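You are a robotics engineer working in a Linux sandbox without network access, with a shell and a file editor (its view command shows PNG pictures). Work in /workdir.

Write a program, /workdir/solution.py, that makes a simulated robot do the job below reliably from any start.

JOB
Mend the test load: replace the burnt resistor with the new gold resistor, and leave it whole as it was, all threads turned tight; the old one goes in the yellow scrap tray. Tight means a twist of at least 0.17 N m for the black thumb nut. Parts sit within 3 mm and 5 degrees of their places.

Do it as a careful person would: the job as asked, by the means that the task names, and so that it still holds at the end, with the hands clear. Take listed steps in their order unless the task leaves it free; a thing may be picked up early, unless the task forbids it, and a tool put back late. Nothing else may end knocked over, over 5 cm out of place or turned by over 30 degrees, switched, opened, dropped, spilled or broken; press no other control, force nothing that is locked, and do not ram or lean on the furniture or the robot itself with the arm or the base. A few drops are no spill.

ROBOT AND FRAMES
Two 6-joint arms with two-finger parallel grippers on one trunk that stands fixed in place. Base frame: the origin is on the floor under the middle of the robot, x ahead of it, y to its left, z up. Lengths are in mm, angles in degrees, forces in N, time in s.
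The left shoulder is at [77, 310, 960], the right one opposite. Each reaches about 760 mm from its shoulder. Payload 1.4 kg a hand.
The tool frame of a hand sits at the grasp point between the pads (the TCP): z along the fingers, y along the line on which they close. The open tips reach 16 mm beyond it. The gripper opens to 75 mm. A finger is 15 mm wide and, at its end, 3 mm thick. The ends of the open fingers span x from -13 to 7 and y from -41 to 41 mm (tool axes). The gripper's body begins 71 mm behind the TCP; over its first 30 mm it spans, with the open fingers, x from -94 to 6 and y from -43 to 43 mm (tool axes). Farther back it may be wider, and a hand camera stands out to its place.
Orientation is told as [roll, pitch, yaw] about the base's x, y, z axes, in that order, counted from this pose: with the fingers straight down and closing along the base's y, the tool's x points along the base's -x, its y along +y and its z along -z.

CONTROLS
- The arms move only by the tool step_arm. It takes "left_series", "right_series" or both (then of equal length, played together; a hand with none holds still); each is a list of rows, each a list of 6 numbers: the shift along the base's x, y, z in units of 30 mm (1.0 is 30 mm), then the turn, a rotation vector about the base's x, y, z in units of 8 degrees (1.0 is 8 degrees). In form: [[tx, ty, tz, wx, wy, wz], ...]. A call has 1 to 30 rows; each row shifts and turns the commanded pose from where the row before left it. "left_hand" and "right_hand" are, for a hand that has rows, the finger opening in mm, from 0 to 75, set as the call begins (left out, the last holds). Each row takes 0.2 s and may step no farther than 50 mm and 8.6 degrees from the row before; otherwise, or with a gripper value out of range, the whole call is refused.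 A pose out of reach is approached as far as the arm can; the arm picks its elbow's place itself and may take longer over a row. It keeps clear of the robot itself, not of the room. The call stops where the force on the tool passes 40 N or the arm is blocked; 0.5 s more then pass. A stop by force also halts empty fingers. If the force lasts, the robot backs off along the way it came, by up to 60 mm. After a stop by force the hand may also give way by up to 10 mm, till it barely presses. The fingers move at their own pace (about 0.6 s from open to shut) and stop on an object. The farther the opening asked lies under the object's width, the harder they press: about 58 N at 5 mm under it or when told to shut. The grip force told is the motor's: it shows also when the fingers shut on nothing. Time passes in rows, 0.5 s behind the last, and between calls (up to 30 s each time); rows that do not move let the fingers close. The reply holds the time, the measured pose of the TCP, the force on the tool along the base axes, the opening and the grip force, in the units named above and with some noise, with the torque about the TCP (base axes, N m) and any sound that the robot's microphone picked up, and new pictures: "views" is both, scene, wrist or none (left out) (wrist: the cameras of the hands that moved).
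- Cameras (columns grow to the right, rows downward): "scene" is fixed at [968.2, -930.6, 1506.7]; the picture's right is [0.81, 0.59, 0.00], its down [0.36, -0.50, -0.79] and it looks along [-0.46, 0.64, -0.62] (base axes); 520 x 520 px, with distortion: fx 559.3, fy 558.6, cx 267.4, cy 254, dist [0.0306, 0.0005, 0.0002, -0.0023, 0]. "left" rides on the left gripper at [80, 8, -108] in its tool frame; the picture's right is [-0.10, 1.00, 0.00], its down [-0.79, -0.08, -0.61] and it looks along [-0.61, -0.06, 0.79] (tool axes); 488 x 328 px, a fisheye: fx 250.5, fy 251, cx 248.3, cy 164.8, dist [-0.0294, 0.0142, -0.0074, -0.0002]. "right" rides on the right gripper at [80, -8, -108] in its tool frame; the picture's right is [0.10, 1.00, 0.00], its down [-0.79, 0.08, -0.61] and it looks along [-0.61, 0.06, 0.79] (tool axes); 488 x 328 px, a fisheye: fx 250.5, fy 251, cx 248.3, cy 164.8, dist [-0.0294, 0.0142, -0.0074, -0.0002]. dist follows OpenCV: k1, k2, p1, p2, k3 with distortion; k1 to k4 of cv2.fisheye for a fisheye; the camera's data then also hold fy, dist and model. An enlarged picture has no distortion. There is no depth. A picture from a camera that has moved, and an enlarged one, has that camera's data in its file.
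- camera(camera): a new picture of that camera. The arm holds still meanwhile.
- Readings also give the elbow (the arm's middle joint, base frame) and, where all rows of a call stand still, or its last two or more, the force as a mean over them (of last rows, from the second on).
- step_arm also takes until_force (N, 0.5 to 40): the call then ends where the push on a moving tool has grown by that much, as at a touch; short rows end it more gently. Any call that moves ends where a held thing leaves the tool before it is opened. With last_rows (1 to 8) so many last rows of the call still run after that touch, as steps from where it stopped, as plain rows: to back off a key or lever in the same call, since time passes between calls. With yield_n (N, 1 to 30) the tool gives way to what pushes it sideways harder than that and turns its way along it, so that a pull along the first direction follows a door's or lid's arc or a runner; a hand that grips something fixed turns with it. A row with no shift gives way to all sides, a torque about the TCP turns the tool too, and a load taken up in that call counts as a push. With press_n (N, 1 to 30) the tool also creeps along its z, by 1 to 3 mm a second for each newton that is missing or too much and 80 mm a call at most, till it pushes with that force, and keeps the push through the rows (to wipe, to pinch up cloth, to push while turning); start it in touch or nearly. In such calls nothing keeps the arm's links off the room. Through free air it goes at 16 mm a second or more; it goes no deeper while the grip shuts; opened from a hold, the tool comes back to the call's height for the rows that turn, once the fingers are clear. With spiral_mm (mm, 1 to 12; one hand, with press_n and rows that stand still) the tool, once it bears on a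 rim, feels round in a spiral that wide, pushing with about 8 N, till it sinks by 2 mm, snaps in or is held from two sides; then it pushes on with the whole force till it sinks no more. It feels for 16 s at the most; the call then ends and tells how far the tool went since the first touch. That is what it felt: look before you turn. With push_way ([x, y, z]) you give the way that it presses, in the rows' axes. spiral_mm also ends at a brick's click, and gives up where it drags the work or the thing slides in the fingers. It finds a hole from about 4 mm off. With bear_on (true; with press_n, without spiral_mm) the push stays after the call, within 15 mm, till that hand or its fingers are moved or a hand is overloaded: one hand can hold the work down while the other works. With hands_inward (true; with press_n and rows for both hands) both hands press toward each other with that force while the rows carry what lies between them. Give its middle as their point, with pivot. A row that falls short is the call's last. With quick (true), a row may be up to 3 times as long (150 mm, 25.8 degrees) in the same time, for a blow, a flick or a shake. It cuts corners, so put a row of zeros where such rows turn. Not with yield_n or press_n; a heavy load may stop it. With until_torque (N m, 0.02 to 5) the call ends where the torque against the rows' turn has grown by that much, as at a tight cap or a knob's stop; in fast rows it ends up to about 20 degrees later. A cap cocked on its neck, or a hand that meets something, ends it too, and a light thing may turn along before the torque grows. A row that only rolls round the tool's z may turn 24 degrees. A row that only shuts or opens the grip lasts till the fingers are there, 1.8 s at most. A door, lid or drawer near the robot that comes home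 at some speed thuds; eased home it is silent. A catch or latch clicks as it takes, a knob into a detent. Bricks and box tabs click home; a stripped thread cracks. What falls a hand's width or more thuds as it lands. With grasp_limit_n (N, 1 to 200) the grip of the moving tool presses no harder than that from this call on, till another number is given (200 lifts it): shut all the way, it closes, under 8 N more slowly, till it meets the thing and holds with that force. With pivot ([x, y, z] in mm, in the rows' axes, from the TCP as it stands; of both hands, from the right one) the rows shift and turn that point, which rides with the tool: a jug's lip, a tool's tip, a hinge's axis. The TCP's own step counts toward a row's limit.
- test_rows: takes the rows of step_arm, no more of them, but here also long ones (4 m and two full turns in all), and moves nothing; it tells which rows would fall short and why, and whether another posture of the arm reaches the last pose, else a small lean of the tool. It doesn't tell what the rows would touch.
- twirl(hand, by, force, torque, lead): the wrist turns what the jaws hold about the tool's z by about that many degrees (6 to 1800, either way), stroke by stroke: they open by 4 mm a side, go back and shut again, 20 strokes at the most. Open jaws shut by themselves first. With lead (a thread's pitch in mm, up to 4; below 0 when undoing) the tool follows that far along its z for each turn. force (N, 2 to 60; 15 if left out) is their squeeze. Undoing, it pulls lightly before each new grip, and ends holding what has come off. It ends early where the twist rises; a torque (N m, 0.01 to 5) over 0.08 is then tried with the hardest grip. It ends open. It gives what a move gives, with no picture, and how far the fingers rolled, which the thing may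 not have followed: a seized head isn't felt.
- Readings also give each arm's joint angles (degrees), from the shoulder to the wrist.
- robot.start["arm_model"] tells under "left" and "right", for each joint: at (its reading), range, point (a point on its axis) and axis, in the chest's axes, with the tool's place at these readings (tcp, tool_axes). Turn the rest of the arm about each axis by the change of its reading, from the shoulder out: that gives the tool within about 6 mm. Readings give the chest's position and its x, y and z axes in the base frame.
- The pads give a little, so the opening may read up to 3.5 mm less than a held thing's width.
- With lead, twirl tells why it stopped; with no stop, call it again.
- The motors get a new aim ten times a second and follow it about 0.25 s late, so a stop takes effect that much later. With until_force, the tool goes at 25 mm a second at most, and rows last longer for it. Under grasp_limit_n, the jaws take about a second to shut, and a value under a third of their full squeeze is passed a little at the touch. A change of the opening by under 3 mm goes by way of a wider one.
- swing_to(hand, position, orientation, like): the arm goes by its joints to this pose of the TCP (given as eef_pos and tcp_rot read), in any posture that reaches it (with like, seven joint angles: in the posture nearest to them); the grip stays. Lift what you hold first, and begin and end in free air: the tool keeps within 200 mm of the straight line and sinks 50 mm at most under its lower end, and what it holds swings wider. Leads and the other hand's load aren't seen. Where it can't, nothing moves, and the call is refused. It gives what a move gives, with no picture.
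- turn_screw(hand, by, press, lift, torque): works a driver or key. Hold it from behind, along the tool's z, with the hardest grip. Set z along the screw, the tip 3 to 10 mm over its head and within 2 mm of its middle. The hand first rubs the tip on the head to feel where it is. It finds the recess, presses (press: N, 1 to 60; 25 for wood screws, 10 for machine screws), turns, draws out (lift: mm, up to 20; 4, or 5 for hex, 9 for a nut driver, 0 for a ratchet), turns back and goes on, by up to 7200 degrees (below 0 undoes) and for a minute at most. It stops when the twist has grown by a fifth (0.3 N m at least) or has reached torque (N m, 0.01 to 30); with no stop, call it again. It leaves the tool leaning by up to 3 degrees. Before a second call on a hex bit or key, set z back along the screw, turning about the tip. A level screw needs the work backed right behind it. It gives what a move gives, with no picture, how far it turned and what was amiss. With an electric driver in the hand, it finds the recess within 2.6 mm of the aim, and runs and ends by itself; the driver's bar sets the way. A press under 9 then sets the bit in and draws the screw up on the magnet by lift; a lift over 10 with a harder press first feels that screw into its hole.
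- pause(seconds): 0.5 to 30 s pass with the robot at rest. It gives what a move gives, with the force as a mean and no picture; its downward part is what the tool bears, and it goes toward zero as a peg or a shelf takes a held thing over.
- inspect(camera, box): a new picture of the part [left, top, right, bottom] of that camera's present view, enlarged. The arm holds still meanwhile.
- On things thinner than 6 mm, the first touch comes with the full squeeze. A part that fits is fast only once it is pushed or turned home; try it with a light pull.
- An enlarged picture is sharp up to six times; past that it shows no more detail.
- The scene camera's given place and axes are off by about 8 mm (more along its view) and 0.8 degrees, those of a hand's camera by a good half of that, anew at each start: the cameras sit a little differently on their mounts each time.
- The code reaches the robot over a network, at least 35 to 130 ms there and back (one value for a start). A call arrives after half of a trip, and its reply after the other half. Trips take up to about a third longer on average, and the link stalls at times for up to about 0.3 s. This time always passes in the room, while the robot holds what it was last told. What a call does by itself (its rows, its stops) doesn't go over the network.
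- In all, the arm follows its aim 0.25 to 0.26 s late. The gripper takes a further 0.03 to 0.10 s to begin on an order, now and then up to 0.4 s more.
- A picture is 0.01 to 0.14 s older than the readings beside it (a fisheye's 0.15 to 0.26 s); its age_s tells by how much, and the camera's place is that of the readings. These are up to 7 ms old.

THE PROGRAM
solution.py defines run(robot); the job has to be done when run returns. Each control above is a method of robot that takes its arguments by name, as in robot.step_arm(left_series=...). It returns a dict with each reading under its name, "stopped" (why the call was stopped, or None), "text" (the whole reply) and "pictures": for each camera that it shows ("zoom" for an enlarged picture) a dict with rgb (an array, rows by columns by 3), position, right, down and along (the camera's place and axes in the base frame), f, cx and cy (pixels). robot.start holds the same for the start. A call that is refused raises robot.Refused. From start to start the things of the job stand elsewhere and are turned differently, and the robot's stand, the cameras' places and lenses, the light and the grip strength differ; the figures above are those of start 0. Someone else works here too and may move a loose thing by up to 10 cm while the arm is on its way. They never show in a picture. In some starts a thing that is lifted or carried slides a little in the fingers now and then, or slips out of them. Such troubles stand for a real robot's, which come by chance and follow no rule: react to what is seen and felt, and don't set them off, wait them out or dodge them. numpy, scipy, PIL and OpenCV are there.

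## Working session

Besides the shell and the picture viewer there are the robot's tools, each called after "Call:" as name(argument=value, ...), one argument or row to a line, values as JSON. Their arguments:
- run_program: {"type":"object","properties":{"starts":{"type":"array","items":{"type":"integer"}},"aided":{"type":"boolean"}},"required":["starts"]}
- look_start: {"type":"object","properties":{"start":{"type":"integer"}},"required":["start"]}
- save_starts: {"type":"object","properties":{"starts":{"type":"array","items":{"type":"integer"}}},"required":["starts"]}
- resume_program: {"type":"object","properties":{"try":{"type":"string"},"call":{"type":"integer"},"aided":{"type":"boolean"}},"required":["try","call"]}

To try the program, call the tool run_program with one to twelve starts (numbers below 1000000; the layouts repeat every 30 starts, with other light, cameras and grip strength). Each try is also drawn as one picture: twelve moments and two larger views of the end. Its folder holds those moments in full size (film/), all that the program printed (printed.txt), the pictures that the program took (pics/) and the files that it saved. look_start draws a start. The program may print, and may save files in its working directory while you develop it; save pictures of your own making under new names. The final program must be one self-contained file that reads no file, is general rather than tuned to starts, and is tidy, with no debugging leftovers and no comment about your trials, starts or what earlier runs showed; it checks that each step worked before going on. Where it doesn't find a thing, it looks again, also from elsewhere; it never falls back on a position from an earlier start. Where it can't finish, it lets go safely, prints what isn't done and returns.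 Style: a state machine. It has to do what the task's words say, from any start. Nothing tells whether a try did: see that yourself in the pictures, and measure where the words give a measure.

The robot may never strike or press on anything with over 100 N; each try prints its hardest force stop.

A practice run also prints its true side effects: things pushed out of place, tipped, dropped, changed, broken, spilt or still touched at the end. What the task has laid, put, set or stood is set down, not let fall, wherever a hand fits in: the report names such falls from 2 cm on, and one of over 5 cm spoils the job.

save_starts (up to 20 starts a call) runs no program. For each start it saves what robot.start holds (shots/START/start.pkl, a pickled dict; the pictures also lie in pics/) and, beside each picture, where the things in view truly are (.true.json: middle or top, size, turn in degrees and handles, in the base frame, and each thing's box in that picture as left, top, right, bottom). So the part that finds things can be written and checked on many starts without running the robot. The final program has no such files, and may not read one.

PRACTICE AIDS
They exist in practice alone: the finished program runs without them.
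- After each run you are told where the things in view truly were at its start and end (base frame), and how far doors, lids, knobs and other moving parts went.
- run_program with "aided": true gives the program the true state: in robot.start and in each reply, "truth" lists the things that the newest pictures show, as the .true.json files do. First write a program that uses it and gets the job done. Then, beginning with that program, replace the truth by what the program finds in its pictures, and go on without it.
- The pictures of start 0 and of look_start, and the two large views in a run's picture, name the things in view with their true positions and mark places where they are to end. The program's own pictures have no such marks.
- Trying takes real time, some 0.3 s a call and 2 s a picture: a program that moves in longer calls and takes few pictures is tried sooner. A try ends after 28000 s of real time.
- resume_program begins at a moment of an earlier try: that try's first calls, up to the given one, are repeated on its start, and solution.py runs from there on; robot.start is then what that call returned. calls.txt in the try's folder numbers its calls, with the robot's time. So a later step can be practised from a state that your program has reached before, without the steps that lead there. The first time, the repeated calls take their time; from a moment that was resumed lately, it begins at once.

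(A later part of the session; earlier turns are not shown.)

```bash
cd /workdir; n=$(grep -n "STATE put_in" runs/013_start5/log.txt | head -1 | cut -d: -f1); tail -n +$n runs/013_start5/log.txt | head -110 | cut -c1-200
```

```text
[109 203.3] STATE put_in | fit the right thumb nut tries 0.25
[110 205.0]    travel.go at [-120.6   -9.9   97.6] [-38.   8.  -0.] err [-1.8  1.  -0.3  0.   0.4 -0.1] F [ 0.1  0.9 -2. ] M [-0.03  0.01  0.  ] w 44.5 0.2
[111 205.0]   fit NUT [-73.89 -45.62   6.66] [  0.13   0.46 -32.39] d [ 1.39 -0.96 -1.34] sup 0.62 63
[111 205.0] STATE approach | fit the right thumb nut tries 0.25
[112 208.4]    travel.go at [-75.  -47.   71.6] [-3. 22. -0.] err [-0.4 -2.   2.4 -0.1 -0.4 -0.4] F [-1.9  3.6  0.3] M [ 0.04  0.04 -0.02] w 44.5 0.1
[113 208.4]   fit NUT [-73.55 -44.97   6.81] [  0.06   0.28 -33.04] d [ 1.14 -0.02 -1.19] sup 0.76 67
[114 210.0]    approach.go at [-75.8 -45.4  42.1] [-3. 22. -0.] err [-1.2 -0.5 -0.6 -0.1 -0.3 -0.2] F [1.3 0.5 1.6] M [0.01 0.04 0.02] w 44.5 0.0
[115 212.1]    approach.settle at [-73.5 -43.3  35.7] [-2. 22.  0.] err [ 1.1  1.6 -0.9  0.2  0.  -0. ] F [0.1 0.5 1.8] M [ 0.05 -0.01  0.02] w 44.5 0.0
[116 212.1]   fit NUT [-72.5  -42.98   6.43] [  0.02   0.11 -31.14] d [ 2.08  1.93 -1.57] sup 0.85 76
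[116 212.1] STATE grasp | fit the right thumb nut tries 0.25
[117 214.2]    grasp.settle at [-75.2 -43.8  37.1] [-2. 22. -0.] err [-0.9 -0.9  0.5 -0.4  0.  -0.2] F [-0.6 -1.   1.2] M [0.03 0.   0.06] w 44.5 0.1
[118 216.0]    grasp.settle at [-74.8 -42.5  37.5] [-2. 22.  0.] err [-0.4  0.3  0.9  0.2 -0.1  0.1] F [-0.1 -0.3  1.5] M [ 0.03 -0.02  0.03] w 44.5 0.1
[119 217.9]    grasp.settle at [-75.5 -42.9  35.5] [-2. 22. -0.] err [-1.1  0.  -1.1 -0.2  0.2  0.1] F [-3.3  1.8 -0.5] M [0.02 0.02 0.02] w 44.5 0.0
[120 218.9]    grasp.feel at [-74.  -43.7  29.4] [-2. 22. -0.] err [ 1.5 -0.8 -0.3 -0.1 -0.1  0.1] F [ 0.8 -0.8  1.2] M [0.05 0.02 0.02] w 44.5 0.1
[121 220.0]    grasp.feel at [-74.3 -42.7  23.8] [-2. 22. -0.] err [ 1.1  0.2 -0.  -0.1 -0.1  0.1] F [-0.5 -1.5  1.9] M [0.07 0.05 0.04] w 44.5 0.1
[122 221.0]    grasp.feel at [-74.5 -42.9  18.7] [-2. 22. -0.] err [ 1.  -0.1  0.7 -0.1 -0.1 -0. ] F [-0.1 -0.4  0.8] M [0.04 0.01 0.01] w 44.5 0.1
[123 223.7]    grasp.shut at [-74.3 -43.5  17.9] [-2. 22. -0.] err [ 1.2 -0.6 -0.1  0.  -0.2 -0.1] F [0.2 0.1 1.4] M [0.03 0.05 0.  ] w 24.0 36.3
[123 223.7] STATE lift | fit the right thumb nut tries 0.25
[124 224.8]    lift.feel at [-75.4 -44.2  21.6] [-2. 22. -0.] err [ 0.1 -1.4  0.9  0.  -0.1 -0.2] F [ 0.8  0.2 -2.2] M [ 0.01 -0.09 -0.01] w 24.0 36.8
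[125 225.8]    lift.feel at [-73.8 -44.3  24.2] [-2. 22. -0.] err [ 1.7 -1.4  0.9  0.  -0.2 -0.1] F [-0.2  0.4 -1.9] M [-0.03  0.   -0.02] w 24.0 35.9
[126 226.8]    lift.feel at [-74.  -44.5  26.5] [-2. 22. -0.] err [ 1.5 -1.6  0.5 -0.1 -0.2 -0.1] F [ 2.2 -0.6 -2. ] M [ 0.03 -0.05 -0.02] w 24.0 36.0
[127 228.3]    lift.go at [-73.3 -46.8  39.9] [-3. 22. -0.] err [ 0.7 -2.4  1.4  0.2  0.1 -0.4] F [-0.3 -1.2 -1.6] M [-0.01  0.    0.  ] w 24.0 36.1
[127 228.3] STATE carry | fit the right thumb nut tries 0.25
[128 228.3]   fit NUT [-72.13 -46.88  28.42] [  0.04   0.19 -32.84] d [ 1.26 -0.7  -1.51] sup 0.94 60
[128 228.3] STATE start_thread | fit the right thumb nut tries 0.25
[129 230.6]    travel.go at [  1.3 -71.9  93.5] [ 5. 22.  0.] err [ 1.3  0.1  1.4  0.3 -0.2 -0. ] F [-7.5  4.9 -2.5] M [-0.02 -0.02 -0.03] w 24.0 36.2
[130 230.6]   fit COVER [ 0.21  1.22 51.14] [ 0.07 -0.01  0.79] d [ 0.21  1.22 -0.86] sup 0.99 373
[130 230.6]   fit STUD [ -0.89 -72.06  55.  ] [0. 0. 0.] d [-0.89 -0.06 -0.  ] sup 0.93 36
[131 232.4]    travel.go at [ -0.8 -70.7 106.5] [ 5. 22.  0.] err [ 0.   1.3 -1.6  0.2 -0.1  0.2] F [ 1.6 -1.2 -2.1] M [-0.01  0.   -0.01] w 24.0 36.6
[132 232.4]   fit COVER [-0.01 -0.04 54.05] [-0.07 -0.12 -0.03] d [-0.01 -0.04  2.05] sup 0.99 382
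[133 233.7]    measure.go at [ -2.5 -72.4  80.6] [ 5. 22.  0.] err [-1.6 -0.4 -2.5  0.4 -0.   0. ] F [-3.6  1.9 -2.3] M [-0.01  0.06  0.  ] w 24.0 36.7
[134 233.7]   fit COVER [-0.87 -2.08 51.4 ] [-0.03 -0.03 -0.29] d [-0.87 -2.08 -0.6 ] sup 0.99 335
[135 236.1]    measure.go at [  1.  -72.   83.8] [-30.  22.   0.] err [ 1.8  0.   0.6 -0.1 -0.4  0.1] F [-3.6  1.4 -0.6] M [0.02 0.03 0.06] w 24.0 36.3
[136 236.1]   fit COVER [ 0.7   1.93 51.72] [-0.11  0.24  0.13] d [ 0.7   1.93 -0.28] sup 0.99 374
[137 238.4]    measure.go at [  0.6 -72.3  85.5] [-65.  22.  -0.] err [ 1.4 -0.2  2.3 -0.2 -0.1  0.1] F [-5.5  2.5 -1. ] M [-0.01 -0.05  0.  ] w 24.0 36.4
[138 238.4]   fit COVER [-0.32  0.18 51.77] [ 0.13 -0.01 -0.08] d [-0.32  0.18 -0.23] sup 0.94 368
[139 241.8]    measure.go at [ -0.8 -76.2  85.4] [ 5. 22.  0.] err [ 0.5 -2.2  1.7  0.3 -0.3 -0.2] F [-5.4  3.4 -0.6] M [-0.09 -0.03 -0.03] w 24.0 35.7
[140 241.8]   fit COVER [-0.55 -1.7  52.13] [ 0.05 -0.14 -0.01] d [-0.55 -1.7   0.13] sup 0.99 345
[141 241.8]   fit NUT [  0.92 -74.05  74.51] [  0.51   0.07 -25.34] d [-0.    0.29  0.73] sup 0.94 60
[142 244.1]    align.settle at [ -1.9 -71.7  78.6] [ 5. 22.  0.] err [-0.1  0.4  0.1  0.4  0.1  0. ] F [ 6.1 -3.9  0.1] M [ 0.03 -0.02  0.03] w 24.0 36.2
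[143 244.1]   fit COVER [ 0.78  1.95 52.69] [-0.15 -0.07  0.19] d [0.78 1.95 0.69] sup 0.99 325
[144 244.1]   fit NUT [ -2.07 -73.3   66.71] [  0.42   0.19 -25.5 ] d [-0.06  0.23  0.52] sup 0.94 60
[145 246.5]    align.settle at [ -2.3 -73.   77.6] [ 5. 22. -0.] err [-0.5 -0.9 -1.  -0.1  0.1 -0.1] F [ 0.5 -0.7 -1.5] M [0.05 0.02 0.02] w 24.0 36.1
[146 248.3]    align.settle at [  0.3 -72.3  80.3] [ 5. 22. -0.] err [ 2.1 -0.2  1.7 -0.1 -0.1  0.1] F [-2.8  1.  -1.7] M [ 0.   -0.02  0.03] w 24.0 36.2
[147 250.2]    align.settle at [ -2.6 -71.9  78. ] [ 4. 22. -0.] err [-0.8  0.2 -0.5  0.2  0.2 -0.2] F [ 5.9 -3.4  0.6] M [ 0.04 -0.02  0.01] w 24.0 36.9
[148 250.2]   fit COVER [ 0.39 -0.16 51.98] [-0.01  0.   -0.  ] d [ 0.39 -0.16 -0.02] sup 0.99 326
[149 250.2]   fit NUT [ -1.74 -71.71  66.91] [  0.08   0.24 -25.68] d [ 0.42 -0.07  0.45] sup 0.94 60
[150 252.5]    align.settle at [ -1.8 -71.8  78.3] [ 5. 22. -0.] err [-0.   0.3 -0.3 -0.1 -0.2  0.2] F [ 4.8 -4.   1.9] M [ 0.02 -0.01  0.05] w 24.0 36.1
[151 252.5]   fit COVER [-0.1  -0.09 52.01] [-0.    0.03  0.01] d [-0.1  -0.09  0.01] sup 0.99 327
[152 252.5]   fit NUT [ -0.67 -71.58  67.29] [ -0.11  -0.17 -25.49] d [0.1  0.07 0.58] sup 0.94 60
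[153 252.5]   fit COVER [-0.03 -0.06 51.98] [ 0.  0. -0.] d [-0.03 -0.06 -0.02] sup 0.99 327
[154 254.3]    start_thread.feel at [ -1.8 -71.5  77. ] [ 5. 22. -0.] err [-0.1  0.1  0.  -0.1 -0.  -0. ] F [ 5.2 -3.4  1.2] M [0.02 0.03 0.01] w 24.0 36.2
[155 255.4]    start_thread.feel at [ -1.9 -71.4  75.9] [ 5. 22. -0.] err [-0.2  0.2  0.3  0.   0.   0. ] F [-2.   0.7 -1.7] M [0.03 0.01 0.02] w 24.0 35.8
[156 256.4]    start_thread.feel at [ -1.  -72.1  76. ] [ 5. 22. -1.] err [ 0.7 -0.4  1.6 -0.2 -0.1 -0.1] F [ 2.7 -2.3  1.2] M [0.06 0.01 0.01] w 24.0 36.0
[157 257.5]    start_thread.feel at [ -0.7 -72.   72.7] [ 5. 23. -1.] err [ 1.  -0.3 -0.3 -0.2 -0.2 -0. ] F [ 3.5 -2.6  0.3] M [0.03 0.   0.04] w 24.0 36.6
[158 258.5]    start_thread.feel at [ -1.  -72.5  72. ] [ 5. 23. -1.] err [ 0.6 -0.8  0.4 -0.2 -0.2 -0.1] F [ 0.1 -1.4  1.2] M [ 0.03 -0.01  0.01] w 24.0 35.8
[159 259.6]    start_thread.feel at [ -0.9 -72.5  70.7] [ 5. 23. -0.] err [ 0.7 -0.8  0.3 -0.1 -0.3 -0.3] F [-0.9  0.6  2.5] M [0.26 0.04 0.  ] w 24.0 36.3
[160 260.6]    start_thread.feel at [ -0.9 -72.2  70.5] [ 5. 23. -1.] err [ 0.7 -0.5  1.4 -0.2 -0.4 -0.3] F [ 5.4 -3.7  5.8] M [0.12 0.08 0.  ] w 24.0 36.2
[161 261.7]    start_thread.feel at [ -1.2 -72.6  70.2] [ 5. 23. -1.] err [ 0.4 -0.9  2.5 -0.2 -0.5 -0.3] F [ 4.6 -3.8  7.5] M [0.29 0.14 0.02] w 24.0 36.2
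[162 264.1]    g.start_thread at [ -0.2 -71.3  70.2] [-65.  23.  -0.] err [ 1.3 -0.3  1.6 -0.2 -0.   0.1] F [-9.1  2.9 -0.6] M [ 0.22 -0.45  0.09] w 23.7 35.6
[163 265.2]    start_thread.relax at [ -0.3 -71.8  70.6] [-65.  22.  -0.] err [-0.1 -0.5  0.4  0.1  0.1 -0.2] F [0.9 0.3 1.2] M [ 0.13 -0.05 -0.04] w 23.7 35.2
[164 266.2]    start_thread.feel at [ -0.2 -71.4  71.9] [-65.  22.  -0.] err [ 0.  -0.1 -0.   0.1  0.1 -0.2] F [-3.7  2.1 -5.5] M [ 0.03 -0.07 -0.03] w 23.7 36.0
[165 267.3]    start_thread.feel at [ -0.4 -71.7  72.6] [-65.  22.  -0.] err [-0.2 -0.4 -1.1  0.1  0.1 -0.2] F [-7.4  2.7 -8.1] M [-0.06 -0.01 -0.04] w 23.7 36.4
[166 268.3]    start_thread.feel at [ -0.3 -71.1  73.9] [-65.  22.  -0.] err [-0.1  0.1 -1.5  0.2  0.1 -0.2] F [-4.8  1.6 -7.8] M [-0.09  0.01 -0.03] w 23.7 35.8
[167 269.4]    start_thread.feel at [ -0.3 -71.   74.4] [-65.  22.  -0.] err [-0.1  0.3 -2.8  0.1 -0.  -0.2] F [ 7.9 -6.  -5.2] M [0.13 0.03 0.02] w 23.7 35.4
[168 270.4]    start_thread.relax at [ -0.3 -71.3  72.3] [-65.  22.  -0.] err [ 0.  -0.4 -2.1  0.  -0.1 -0.1] F [ 8.8 -4.6 -0.7] M [0.12 0.1  0.03] w 23.7 35.4
[169 271.7]    start_thread.open at [  0.  -72.3  74.3] [-65.  23.  -0.] err [ 0.3 -1.3 -0.2 -0.2 -0.1 -0.1] F [-0.4  0.9 -0.5] M [ 0.01 -0.02 -0.02] w 43.7 0.1
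[170 274.7]    start_thread.go at [ -0.7 -74.2  73. ] [ 5. 22. -0.] err [ 0.1 -2.1  0.8 -0.1 -0.3 -0.3] F [-5.   4.  -1.4] M [-0.01 -0.02 -0.04] w 43.7 0.0
[170 274.7] STATE run_down | fit the right thumb nut tries 0.25
[171 274.7]   fit COVER [-1.36 -1.89 51.01] [ 0.11  0.03 -0.25] d [-1.36 -1.89 -0.99] sup 0.99 332
[172 274.7]   fit NUT [  0.82 -71.7   60.31] [0.06 0.02 0.19] d [ 1.71  0.36 -0.19] sup 0.71 73
[173 274.7]   fit COVER [-0.02  0.03 52.02] [ 0.   -0.    0.01] d [-0.02  0.03  0.02] sup 0.99 335
[174 276.6]    run_down.go at [ -1.2 -73.1  70.2] [ 5. 22.  0.] err [-0.3 -1.  -2.   0.  -0.  -0.2] F [ 2.4 -1.9  0.8] M [-0.02  0.04 -0.03] w 43.7 0.1
[175 280.4]    run_down.stroke at [  0.8 -69.   70.6] [-65.  22.   0.] err [ 0.7  1.  -1.4  0.3  0.1  0.3] F [-0.7  0.1 -3.3] M [0.04 0.03 0.12] w 23.5 9.1
[176 282.5]    run_down.back at [ -1.4 -74.   72.7] [ 5. 22.  0.] err [-0.5 -1.9  0.7  0.1 -0.4 -0.1] F [ 3.1 -2.4  0.6] M [-0.07  0.   -0.06] w 40.4 0.1
[177 286.1]    run_down.stroke at [  0.2 -68.5  72.2] [-65.  22.  -0.] err [ 0.1  1.5  0.4  0.3  0.3 -0. ] F [-8.   3.  -0.5] M [ 0.01 -0.09  0.1 ] w 24.4 13.5
[178 288.2]    run_down.back at [ -1.1 -74.4  73. ] [ 5. 22. -0.] err [-0.2 -2.4  1.3 -0.  -0.3 -0.3] F [-6.6  5.6 -0.9] M [-0.04  0.   -0.05] w 40.2 0.0
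[179 291.8]    run_down.stroke at [  0.7 -69.5  72.3] [-65.  22.   0.] err [0.6 0.5 0.6 0.3 0.1 0.3] F [ 0.6 -1.1  1.1] M [-0.02  0.08  0.09] w 23.0 7.6
[180 293.9]    run_down.back at [ -0.4 -74.8  73.6] [ 5. 22. -0.] err [ 0.4 -2.7  2.1 -0.  -0.3 -0.1] F [-6.8  5.  -1.3] M [-0.06 -0.04 -0.06] w 39.9 0.1
[181 297.5]    run_down.stroke at [ -0.  -68.9  72.2] [-65.  22.  -0.] err [-0.1  1.1  0.7  0.3  0.2  0.1] F [-7.9  3.8 -0.7] M [ 0.03 -0.09  0.09] w 24.1 13.4
[182 299.8]    run_down.back at [ -0.9 -73.7  72.8] [ 5. 22. -0.] err [-0.1 -1.6  1.4 -0.2 -0.3 -0.2] F [-7.2  4.5 -0.2] M [-0.05 -0.04 -0.05] w 40.2 0.1
[183 303.4]    run_down.stroke at [  0.7 -68.3  70.8] [-65.  22.  -0.] err [ 0.6  1.7 -0.5 -0.   0.5  0.2] F [-8.7  4.   0.8] M [ 0.02 -0.15  0.07] w 22.9 9.2
[184 305.6]    run_down.back at [ -0.6 -73.7  73.1] [ 5. 22.  0.] err [ 0.2 -1.7  1.9  0.1 -0.3 -0.1] F [-7.3  3.5 -1. ] M [-0.06  0.02 -0.08] w 40.1 0.0
[185 305.6]   fit COVER [ 0.23  0.64 52.33] [0.1  0.08 0.17] d [0.23 0.64 0.33] sup 0.99 334
[186 305.6]   fit NUT [  0.75 -72.54  58.93] [-0.11 -0.04 -0.68] d [ 1.64 -0.48 -1.1 ] sup 0.68 72
[187 305.6]   fit COVER [ 0.02 -0.61 51.61] [-0.07 -0.06 -0.14] d [ 0.02 -0.61 -0.39] sup 0.99 331
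[188 307.4]    run_down.go at [ -1.  -73.9  73.3] [ 5. 22. -0.] err [-0.2 -1.8  2.1 -0.  -0.2 -0.2] F [-2.3  1.7  0.3] M [-0.06  0.02 -0.03] w 40.1 0.1
[189 311.0]    run_down.stroke at [  0.4 -68.5  70.9] [-65.  22.  -0.] err [ 0.6  1.5 -0.3  0.2  0.3  0.3] F [-7.7  3.   0.4] M [-0.01 -0.08  0.11] w 24.5 11.2
[190 313.0]    run_down.back at [ -0.8 -73.7  71.3] [ 5. 22. -0.] err [ 0.  -1.7  0.3 -0.  -0.4  0. ] F [-8.   5.5 -1.2] M [-0.08  0.   -0.03] w 39.6 0.0
[191 317.0]    run_down.stroke at [  0.  -69.5  70.2] [-65.  22.  -0.] err [ 0.2  0.5 -0.9  0.1  0.1  0.3] F [-3.   2.   0.3] M [-0.04 -0.05  0.04] w 22.8 10.1
[192 319.2]    run_down.back at [ -0.9 -74.7  72.4] [ 5. 22.  0.] err [-0.1 -2.7  1.6  0.  -0.2 -0.1] F [-5.5  3.6 -1.5] M [-0.04 -0.02 -0.05] w 39.9 0.0
[193 322.8]    run_down.stroke at [  0.3 -69.   71. ] [-65.  22.  -0.] err [ 0.5  1.1  0.1  0.   0.1 -0. ] F [-7.8  4.  -3.6] M [ 0.03 -0.11  0.09] w 24.4 11.8
[194 324.9]    run_down.back at [ -1.3 -73.5  72.1] [ 4. 22.  0.] err [-0.4 -1.4  1.4  0.  -0.2 -0.3] F [-6.6  3.8 -1.2] M [-0.06 -0.04 -0.08] w 40.7 0.0
[195 328.5]    run_down.stroke at [ -0.3 -68.3  70.3] [-65.  22.  -0.] err [-0.1  1.7 -0.4  0.1  0.3  0.1] F [ 2.7 -1.8  1.7] M [0.05 0.06 0.08] w 22.8 8.4
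[196 330.8]    run_down.back at [ -1.3 -74.3  72.8] [ 5. 22. -0.] err [-0.4 -2.2  2.4 -0.  -0.3 -0.3] F [-7.2  5.4 -1.8] M [-0.04 -0.02 -0.03] w 40.1 0.1
[197 334.6]    run_down.stroke at [  0.3 -68.5  70.3] [-65.  22.   0.] err [ 0.5  1.5 -0.1  0.2  0.1  0.1] F [-1.4  0.5 -4.1] M [ 0.   -0.07  0.06] w 24.5 11.1
[198 336.7]    run_down.back at [  0.1 -74.3  71.6] [ 5. 22. -0.] err [ 0.9 -2.2  1.3 -0.2 -0.4 -0.2] F [-4.7  3.7 -1. ] M [-0.04  0.   -0.09] w 39.5 0.0
[199 336.7]   fit COVER [-0.06 -0.19 52.03] [-0.03 -0.01  0.01] d [-0.06 -0.19  0.03] sup 0.99 333
[200 336.7]   fit NUT [  0.86 -71.61  58.32] [0.13 0.09 1.14] d [ 1.75  0.45 -0.77] sup 0.9 80
[201 336.7]   fit COVER [ 0.03  0.11 52.03] [ 0.03 -0.01 -0.06] d [0.03 0.11 0.03] sup 0.99 332
[202 338.6]    run_down.go at [  0.3 -74.3  73.7] [ 5. 22. -0.] err [ 1.1 -2.2  3.  -0.2 -0.4 -0.2] F [-4.2  3.6 -1.3] M [-0.04 -0.04 -0.02] w 39.5 0.1
[203 342.4]    run_down.stroke at [  1.3 -70.7  71.7] [-65.  23.  -0.] err [ 1.3 -0.6  0.9 -0.5 -0.2  0. ] F [-8.4  2.7 -0.1] M [-0.05 -0.07  0.12] w 23.0 10.5
[204 344.5]    run_down.back at [ -0.5 -74.2  72.2] [ 5. 22. -0.] err [ 0.4 -2.1  1.6 -0.  -0.4 -0.2] F [-4.   2.5 -0.2] M [-0.04  0.03 -0.08] w 39.8 0.0
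[205 347.9]    run_down.stroke at [ -0.1 -69.1  71.2] [-65.  22.   0.] err [ 0.   0.8  0.6  0.2 -0.   0.2] F [-8.3  4.2  0.2] M [-0.03 -0.05  0.09] w 24.1 12.5
[206 350.2]    run_down.back at [ -0.9 -73.4  71.8] [ 5. 22. -0.] err [-0.  -1.3  1.4 -0.  -0.2 -0.1] F [-7.4  4.8 -0.9] M [-0.03 -0.05 -0.05] w 40.2 0.0
[207 353.8]    run_down.stroke at [ -0.2 -69.2  71.3] [-65.  22.   0.] err [-0.2  0.8  0.9  0.1 -0.2  0. ] F [-6.4  2.9 -0.1] M [0.   0.06 0.1 ] w 22.9 10.3
[208 355.9]    run_down.back at [ -0.5 -73.3  72.1] [ 5. 22. -0.] err [ 0.3 -1.2  1.9 -0.1 -0.4 -0.2] F [-6.4  4.7 -0.2] M [-0.01 -0.02 -0.03] w 39.7 0.1
[209 359.4]    run_down.stroke at [  1.1 -69.7  71.7] [-65.  22.  -0.] err [ 1.1  0.4  1.5 -0.4 -0.1  0.2] F [-3.2  1.6 -0.1] M [ 0.02 -0.02  0.05] w 24.4 11.9
[210 361.4]    run_down.back at [ -0.9 -74.8  71.3] [ 5. 22.  0.] err [-0.  -2.7  1.3  0.1 -0.3 -0.3] F [-4.1  2.9 -0.4] M [-0.06 -0.01 -0.04] w 40.3 0.0
[211 365.1]    run_down.stroke at [ -0.1 -68.1  69.4] [-65.  22.  -0.] err [ 0.   1.8 -0.5  0.3  0.4  0.2] F [-1.5  0.  -2.8] M [ 0.03 -0.01  0.08] w 22.9 7.9
```

```bash
cd /workdir; for s in 10 4; do grep "TRUE\|POSE\|SHIFT\|settle\|feel" runs/013_start$s/log.txt | head -70 | cut -c1-150 | sed 's/ F \[.*//'; done
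```

```text
[12 17.2] POSE (0, 0, 105) 0
[14 21.8]    exp_c.settle at [ -0.3   1.5 103.5] [ 0. 22.  0.] err [-0.3  1.4 -1.5  0.1  0.2  0.2]
[15 23.6]    exp_c.settle at [ -0.4  -1.1 105.2] [ 0. 22. -0.] err [-0.4 -1.1  0.2 -0.  -0.2  0. ]
[16 25.5]    exp_c.settle at [  1.  -1. 106.] [-0. 22.  0.] err [ 1.  -0.9  1.   0.1 -0.2 -0.2]
[19 26.9] TRUE [  1.66  23.56 117.43] read [  0.84  23.78 118.66]
[20 29.0]    exp_c.settle at [  0.7   1.2 104.1] [ 0. 22. -0.] err [ 0.7  1.2 -0.9 -0.2  0.1  0. ]
[21 30.8]    exp_c.settle at [ -1.3  -0.7 105.4] [ 0. 22. -0.] err [-1.3 -0.7  0.4 -0.1  0.2  0.2]
[22 32.7]    exp_c.settle at [  0.3   0.3 105.3] [-0. 22. -0.] err [ 0.2  0.3  0.3 -0.1 -0.3 -0.1]
[23 32.7] TRUE [  0.63   0.24 104.9 ] read [  0.27   0.27 105.32]
[25 34.1] TRUE [ 23.82  -9.67 120.55] read [ 23.84  -9.45 120.76]
[26 36.3]    exp_c.settle at [  0.5  -0.4 104.7] [-0. 22.  0.] err [ 0.6 -0.4 -0.3  0.2  0.4 -0. ]
[27 38.1]    exp_c.settle at [ -0.1   0.4 104.8] [ 0. 22. -0.] err [-0.2  0.4 -0.2 -0.2 -0.3  0. ]
[28 38.1] TRUE [  0.04   0.7  104.42] read [ -0.12   0.36 104.83]
[30 39.5] TRUE [ 16.25  -5.87 120.74] read [ 16.03  -5.64 121.29]
[31 41.8]    exp_c.settle at [ -0.6   1.7 105.8] [ 0. 22.  0.] err [-0.6  1.7  0.8  0.   0.2  0.1]
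[32 43.7]    exp_c.settle at [  1.1  -1.2 104.7] [-0. 22.  0.] err [ 1.1 -1.2 -0.3  0.3 -0.2 -0.1]
[33 45.5]    exp_c.settle at [ -1.9  -0.2 104.3] [ 0. 22. -0.] err [-1.9 -0.2 -0.7 -0.1  0.3  0.1]
[34 45.5] TRUE [ -1.66  -0.4  104.08] read [ -1.92  -0.22 104.29]
[36 46.8] TRUE [-22.85  15.64 118.09] read [-24.01  14.4  119.  ]
[37 48.9]    exp_c.settle at [  1.6   1.3 104.8] [-0. 22.  0.] err [ 1.6  1.3 -0.2  0.2  0.  -0.1]
[38 50.8]    exp_c.settle at [  0.   -0.7 106. ] [ 0. 22. -0.] err [ 0.  -0.7  1.  -0.2 -0.1  0. ]
[39 52.6]    exp_c.settle at [ -0.5  -0.9 103.7] [ 0. 22. -0.] err [-0.5 -0.9 -1.3 -0.1  0.1  0.1]
[40 52.6] TRUE [  0.07  -0.84 104.  ] read [ -0.48  -0.91 103.7 ]
[42 54.0] TRUE [ -9.03  13.42 119.29] read [ -9.25  13.59 120.09]
[43 56.1]    exp_c.settle at [ -0.    0.2 104.9] [-0. 22. -0.] err [-0.1  0.2 -0.1 -0.1 -0.2 -0. ]
[44 56.1] TRUE [  0.31   0.29 104.68] read [ -0.04   0.17 104.92]
[44 56.1] SHIFT (1, 0)
[45 58.3]    exp_c.settle at [  1.   -0.4 104.7] [-0. 22.  0.] err [ 0.  -0.4 -0.3  0.1  0.1 -0.2]
[46 58.3] TRUE [  1.14  -0.32 104.24] read [  1.    -0.39 104.69]
[46 58.3] SHIFT (0, 1)
[47 60.4]    exp_c.settle at [ -1.4   1.4 105.3] [-0. 22.  0.] err [-1.4  0.4  0.3  0.2  0.1  0.1]
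[48 62.3]    exp_c.settle at [  0.9   1.7 105.2] [ 0. 22. -0.] err [ 0.9  0.7  0.2 -0.1 -0.   0.1]
[49 64.1]    exp_c.settle at [ -0.1   1.1 105.1] [ 0. 22. -0.] err [-0.1  0.1  0.1 -0.2  0.2  0. ]
[50 64.1] TRUE [  0.1    1.13 105.02] read [ -0.11   1.06 105.11]
[50 64.1] SHIFT (-1, 0)
[51 66.3]    exp_c.settle at [ -1.   -0.8 105.1] [-0. 22.  0.] err [-0.1 -0.8  0.1  0.2 -0.3 -0.1]
[52 68.1]    exp_c.settle at [ -0.   -0.6 105.6] [ 0. 22. -0.] err [ 1.  -0.6  0.6 -0.2  0.2  0.1]
[53 70.0]    exp_c.settle at [ -1.4   0.7 103.6] [-0. 22.  0.] err [-0.4  0.7 -1.4  0.2 -0.2 -0.1]
[54 70.0] TRUE [ -1.37   1.24 102.96] read [ -1.36   0.71 103.61]
[54 70.0] SHIFT (0, -1)
[55 72.2]    exp_c.settle at [  0.4   0.1 105.7] [ 0. 22. -0.] err [ 0.4  1.1  0.7 -0.2  0.2  0.2]
[56 74.0]    exp_c.settle at [  0.1  -2.  105. ] [-0. 22.  0.] err [ 0.1 -1.  -0.   0.1 -0.1 -0.2]
[57 75.9]    exp_c.settle at [ -1.   -0.7 106.9] [ 0. 22. -0.] err [-1.   0.3  1.9 -0.1  0.2  0.2]
[58 75.9] TRUE [ -0.78  -0.71 106.54] read [ -1.01  -0.72 106.9 ]
[58 75.9] SHIFT (0.5, 0.5)
[59 78.0]    exp_c.settle at [  1.4  -0.2 103.7] [-0. 22. -0.] err [ 0.9 -0.7 -1.3 -0.2  0.1 -0.1]
[60 79.9]    exp_c.settle at [  0.2   0.5 104.3] [-0. 22.  0.] err [-0.3 -0.  -0.7  0.3 -0.2  0.1]
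[61 81.8]    exp_c.settle at [  0.4   0.7 106.4] [-0. 22. -0.] err [-0.1  0.3  1.4 -0.3 -0.1 -0.1]
[62 81.8] TRUE [  0.47   0.72 106.23] read [  0.43   0.74 106.43]
[63 83.1]    exp_c.feel at [  0.6   0.6 104.3] [-0. 22. -0.] err [ 0.2 -0.1  0.4  0.   0.   0. ]
[64 84.2]    exp_c.feel at [  0.5   0.6 101.1] [-0. 22. -0.] err [ 0.  -0.1 -0.3  0.   0.   0. ]
[65 84.2] TRUE [  0.54   0.92 100.96] read [  0.46   0.65 101.12]
[66 85.5]    exp_c.feel at [ 2.   1.2 97.9] [-0. 22. -0.] err [ 1.5  0.5 -1.  -0.1 -0.1 -0. ]
[67 86.5]    exp_c.feel at [ 1.   1.  95.9] [-0. 22. -0.] err [ 0.5  0.2 -0.5 -0.  -0.  -0.1]
[68 86.5] TRUE [ 1.51  1.63 95.67] read [ 0.98  0.96 95.91]
[69 87.8]    exp_c.feel at [ 1.2  1.3 94.1] [-0. 22. -0.] err [ 0.8  0.5  0.2 -0.  -0.  -0. ]
[70 89.0]    exp_c.feel at [ 0.6  0.4 90.6] [-0. 22. -0.] err [ 0.2 -0.4 -0.8  0.2  0.2 -0.1]
[71 89.0] TRUE [ 1.33  1.86 90.13] read [ 0.57  0.4  90.59]
[72 90.4]    exp_c.feel at [ 0.   0.9 88.3] [-0. 22.  0.] err [-0.3  0.1 -0.6  0.3  0.4 -0.2]
[73 91.4]    exp_c.feel at [-0.5  1.3 86. ] [-0. 22.  0.] err [-0.9  0.5 -0.4  0.3  0.4 -0.2]
[74 91.4] TRUE [ 0.42  2.48 85.67] read [-0.55  1.32 85.97]
[75 92.7]    exp_c.feel at [ 0.3  1.3 90.9] [-0. 22.  0.] err [-0.   0.5  0.5  0.3  0.4 -0.1]
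[76 93.8]    exp_c.feel at [ 0.6  0.4 95.1] [-0. 22.  0.] err [ 0.3 -0.4  0.7  0.3  0.3 -0.2]
[77 93.8] TRUE [ 1.53  1.61 94.26] read [ 0.63  0.4  95.09]
[78 95.1]    exp_c.feel at [  0.6  -0.5 100. ] [-0. 22.  0.] err [ 0.2 -1.3  1.6  0.3  0.3 -0.3]
[79 96.2]    exp_c.feel at [  1.1  -0.4 103.5] [-0. 22.  0.] err [ 0.7 -1.2  1.1  0.3  0.3 -0.3]
[80 96.2] TRUE [  2.06   0.93 102.32] read [  1.1   -0.42 103.5 ]
[80 96.2] POSE (0, -60, 105) -90
[82 101.9]    exp_c.settle at [ -0.8 -59.7 104.8] [-90.  22.   0.] err [-0.8  0.3 -0.2  0.  -0.   0.1]
[83 103.8]    exp_c.settle at [  0.4 -60.7 105.3] [-90.  22.   0.] err [ 0.4 -0.7  0.3 -0.2 -0.2 -0.1]
[12 17.1] POSE (0, 0, 105) 0
[14 21.1]    exp_c.settle at [  1.1   1.4 103.9] [ 0. 22. -0.] err [ 1.1  1.4 -1.1 -0.  -0.1  0.1]
[15 22.9]    exp_c.settle at [  0.1  -0.8 105.3] [ 0. 22. -0.] err [ 0.1 -0.8  0.3 -0.   0.   0.1]
[16 24.7]    exp_c.settle at [ -1.    0.5 103.9] [-0. 22. -0.] err [-1.   0.6 -1.1 -0.   0.  -0.2]
[19 25.9] TRUE [  0.85  22.85 120.91] read [  0.27  20.99 121.96]
[20 28.0]    exp_c.settle at [ -0.6  -1.5 106.3] [-0. 22. -0.] err [-0.6 -1.4  1.3 -0.   0.1 -0. ]
[21 29.8]    exp_c.settle at [ -0.3   0.1 104.4] [ 0. 22.  0.] err [-0.3  0.1 -0.6  0.1 -0.2  0.1]
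[22 31.6]    exp_c.settle at [  0.6   1.  105.4] [-0. 22.  0.] err [ 0.6  1.   0.4  0.1 -0.  -0.1]
[23 31.6] TRUE [  1.03   1.47 104.97] read [  0.59   0.97 105.43]
[25 32.8] TRUE [ 22.47  -7.97 123.19] read [ 21.51 -10.83 123.41]
[26 34.9]    exp_c.settle at [  0.3  -0.3 104.7] [ 0. 22. -0.] err [ 0.3 -0.2 -0.3 -0.2  0.3  0. ]
[27 34.9] TRUE [  0.46  -0.18 104.81] read [  0.25  -0.26 104.71]
[29 36.2] TRUE [ 16.93  -3.01 121.11] read [ 16.93  -3.2  121.51]
[30 38.2]    exp_c.settle at [ -0.7  -0.3 104.8] [ 0. 22. -0.] err [-0.7 -0.3 -0.2 -0.1 -0.   0. ]
[31 40.0]    exp_c.settle at [  0.8   0.4 106.9] [-0. 22.  0.] err [0.8 0.4 1.9 0.1 0.1 0. ]
[32 41.8]    exp_c.settle at [  0.3   0.4 103.9] [-0. 22.  0.] err [ 0.3  0.4 -1.2  0.1 -0.4  0.1]
[33 41.8] TRUE [  0.54   0.58 103.47] read [  0.33   0.4  103.86]
[35 43.3] TRUE [-24.84  11.85 118.37] read [-24.89  11.74 119.33]
[36 45.3]    exp_c.settle at [ -0.1  -0.2 105.3] [ 0. 22. -0.] err [-0.1 -0.1  0.3 -0.2  0.2  0. ]
[37 45.3] TRUE [  0.01   0.09 105.01] read [ -0.14  -0.17 105.32]
[39 46.6] TRUE [-10.4   17.4  117.41] read [-10.87  15.87 118.24]
[40 48.6]    exp_c.settle at [  0.3   0.8 104.5] [-0. 22.  0.] err [ 0.3  0.8 -0.5  0.3  0.2 -0.2]
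[41 50.4]    exp_c.settle at [ -0.3  -0.3 103.8] [-0. 22.  0.] err [-0.3 -0.3 -1.2  0.2  0.2  0.1]
[42 52.2]    exp_c.settle at [ -0.9  -0.2 106.4] [ 0. 22. -0.] err [-0.9 -0.1  1.3 -0.4 -0.2  0.3]
[43 52.2] TRUE [ -0.87  -0.05 105.86] read [ -0.9   -0.17 106.37]
[43 52.2] SHIFT (1, 0)
[44 54.2]    exp_c.settle at [  2.   -0.7 104.6] [-0. 22.  0.] err [ 1.  -0.7 -0.4  0.4 -0.1 -0.2]
[45 56.0]    exp_c.settle at [  0.6  -1.  104.3] [ 0. 22. -0.] err [-0.4 -0.9 -0.7 -0.2  0.2  0. ]
[46 57.8]    exp_c.settle at [  1.9   0.1 105.5] [-0. 22. -0.] err [ 0.9  0.2  0.4 -0.2 -0.  -0.1]
[47 57.8] TRUE [  1.97   0.64 106.27] read [  1.9    0.13 105.45]
[47 57.8] SHIFT (0, 1)
[48 59.9]    exp_c.settle at [ -0.1   1.5 104.7] [-0. 22.  1.] err [-0.1  0.4 -0.3  0.5 -0.   0.1]
[49 61.7]    exp_c.settle at [ -0.3   1.4 106.4] [ 0. 22. -0.] err [-0.3  0.5  1.5 -0.3  0.2  0.1]
[50 63.5]    exp_c.settle at [ -1.2   1.1 104.5] [-0. 22. -0.] err [-1.2  0.1 -0.5 -0.  -0.  -0.1]
[51 63.5] TRUE [ -0.7    1.29 104.27] read [ -1.22   1.06 104.53]
[51 63.5] SHIFT (-1, 0)
[52 65.5]    exp_c.settle at [ -0.9  -0.3 104.9] [ 0. 22. -0.] err [ 0.1 -0.3 -0.1 -0.  -0.   0.2]
[53 65.5] TRUE [ -0.72   0.04 104.46] read [ -0.92  -0.33 104.92]
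[53 65.5] SHIFT (0, -1)
[54 67.5]    exp_c.settle at [  0.2  -2.  104.4] [-0. 22. -0.] err [ 0.2 -0.9 -0.6 -0.1 -0.  -0.2]
[55 69.3]    exp_c.settle at [  0.7  -0.7 105.4] [-0. 22.  0.] err [ 0.7  0.3  0.4  0.2 -0.1 -0.1]
[56 71.1]    exp_c.settle at [  0.3  -2.1 104.9] [ 0. 22. -0.] err [ 0.4 -1.  -0.1 -0.3  0.3  0.1]
[57 71.1] TRUE [  0.38  -1.65 104.47] read [  0.34  -2.08 104.91]
[57 71.1] SHIFT (0.5, 0.5)
[58 73.2]    exp_c.settle at [ -1.4   2.  104.8] [-0. 22.  0.] err [-1.9  1.4 -0.2  0.4 -0.1  0.2]
[59 75.0]    exp_c.settle at [  2.1   1.1 106.2] [-0. 22. -0.] err [ 1.6  0.7  1.3 -0.2  0.1 -0.1]
[60 76.8]    exp_c.settle at [ -0.9  -0.3 104.2] [-0. 22. -0.] err [-1.4 -0.7 -0.8 -0.1  0.2 -0.1]
[61 76.8] TRUE [ -0.83   0.13 103.89] read [ -0.95  -0.25 104.21]
[62 78.0]    exp_c.feel at [ -1.8   0.9 100.7] [-0. 22. -0.] err [-0.8  1.1 -1.   0.1  0.1  0. ]
[63 79.0]    exp_c.feel at [-1.   0.3 99.5] [-0. 22. -0.] err [-0.1  0.5  0.3 -0.  -0.1 -0. ]
[64 79.0] TRUE [-0.59  0.9  99.24] read [-1.04  0.27 99.52]
[65 80.2]    exp_c.feel at [ 0.1  0.4 96.9] [-0. 22. -0.] err [ 1.   0.6  0.2 -0.  -0.1 -0. ]
[66 81.2]    exp_c.feel at [-0.2  0.2 93.6] [-0. 22. -0.] err [ 0.7  0.5 -0.6  0.  -0.  -0.1]
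[67 81.2] TRUE [-0.03  0.96 93.2 ] read [-0.25  0.2  93.62]
[68 82.5]    exp_c.feel at [-0.9  0.2 90.8] [-0. 22. -0.] err [ 0.1  0.5 -0.9  0.1 -0.  -0.1]
[69 83.5]    exp_c.feel at [-0.3 -0.7 89. ] [-0. 22. -0.] err [ 0.7 -0.4 -0.2  0.1 -0.  -0.2]
[70 83.5] TRUE [ 0.53  0.77 88.63] read [-0.26 -0.68 89.02]
[71 84.7]    exp_c.feel at [-0.1 -0.9 86.6] [-0. 22. -0.] err [ 0.9 -0.6 -0.1  0.1 -0.  -0.2]
[72 85.7]    exp_c.feel at [-0.2 -1.6 85.6] [-0. 22. -0.] err [ 0.8 -1.3  1.4  0.1 -0.  -0.2]
[73 85.7] TRUE [ 0.65  0.7  85.69] read [-0.16 -1.56 85.62]
[74 86.9]    exp_c.feel at [-0.6 -1.3 89.4] [-0. 22. -0.] err [ 0.4 -1.   1.2  0.1  0.1 -0.3]
[75 87.9]    exp_c.feel at [ 0.  -1.5 93.8] [-0. 22. -0.] err [ 1.  -1.3  1.6  0.1 -0.  -0.2]
[76 87.9] TRUE [ 0.43  0.78 91.97] read [ 0.04 -1.5  93.81]
[77 89.1]    exp_c.feel at [ 0.6 -0.6 98.6] [-0. 22. -0.] err [ 1.5 -0.4  2.4  0.1 -0.  -0.1]
[78 90.1]    exp_c.feel at [ -0.2   0.4 102.8] [-0. 22. -0.] err [ 0.7  0.6  2.6  0.1 -0.  -0.1]
[79 90.1] TRUE [ -0.11   0.91 101.69] read [ -0.24   0.36 102.81]
[79 90.1] POSE (0, -60, 105) -90
[81 96.1]    exp_c.settle at [  1.5 -61.3 105.8] [-90.  34.   0.] err [ 1.5 -1.3  0.7 -0.  -0.1  0.2]
[82 97.9]    exp_c.settle at [  0.6 -58.9 104.3] [-90.  34.   0.] err [ 0.6  1.1 -0.8 -0.1 -0.1 -0.1]
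[83 99.7]    exp_c.settle at [ -0.5 -60.  104.6] [-90.  34.   0.] err [-0.5 -0.  -0.4  0.2 -0.   0.1]
```

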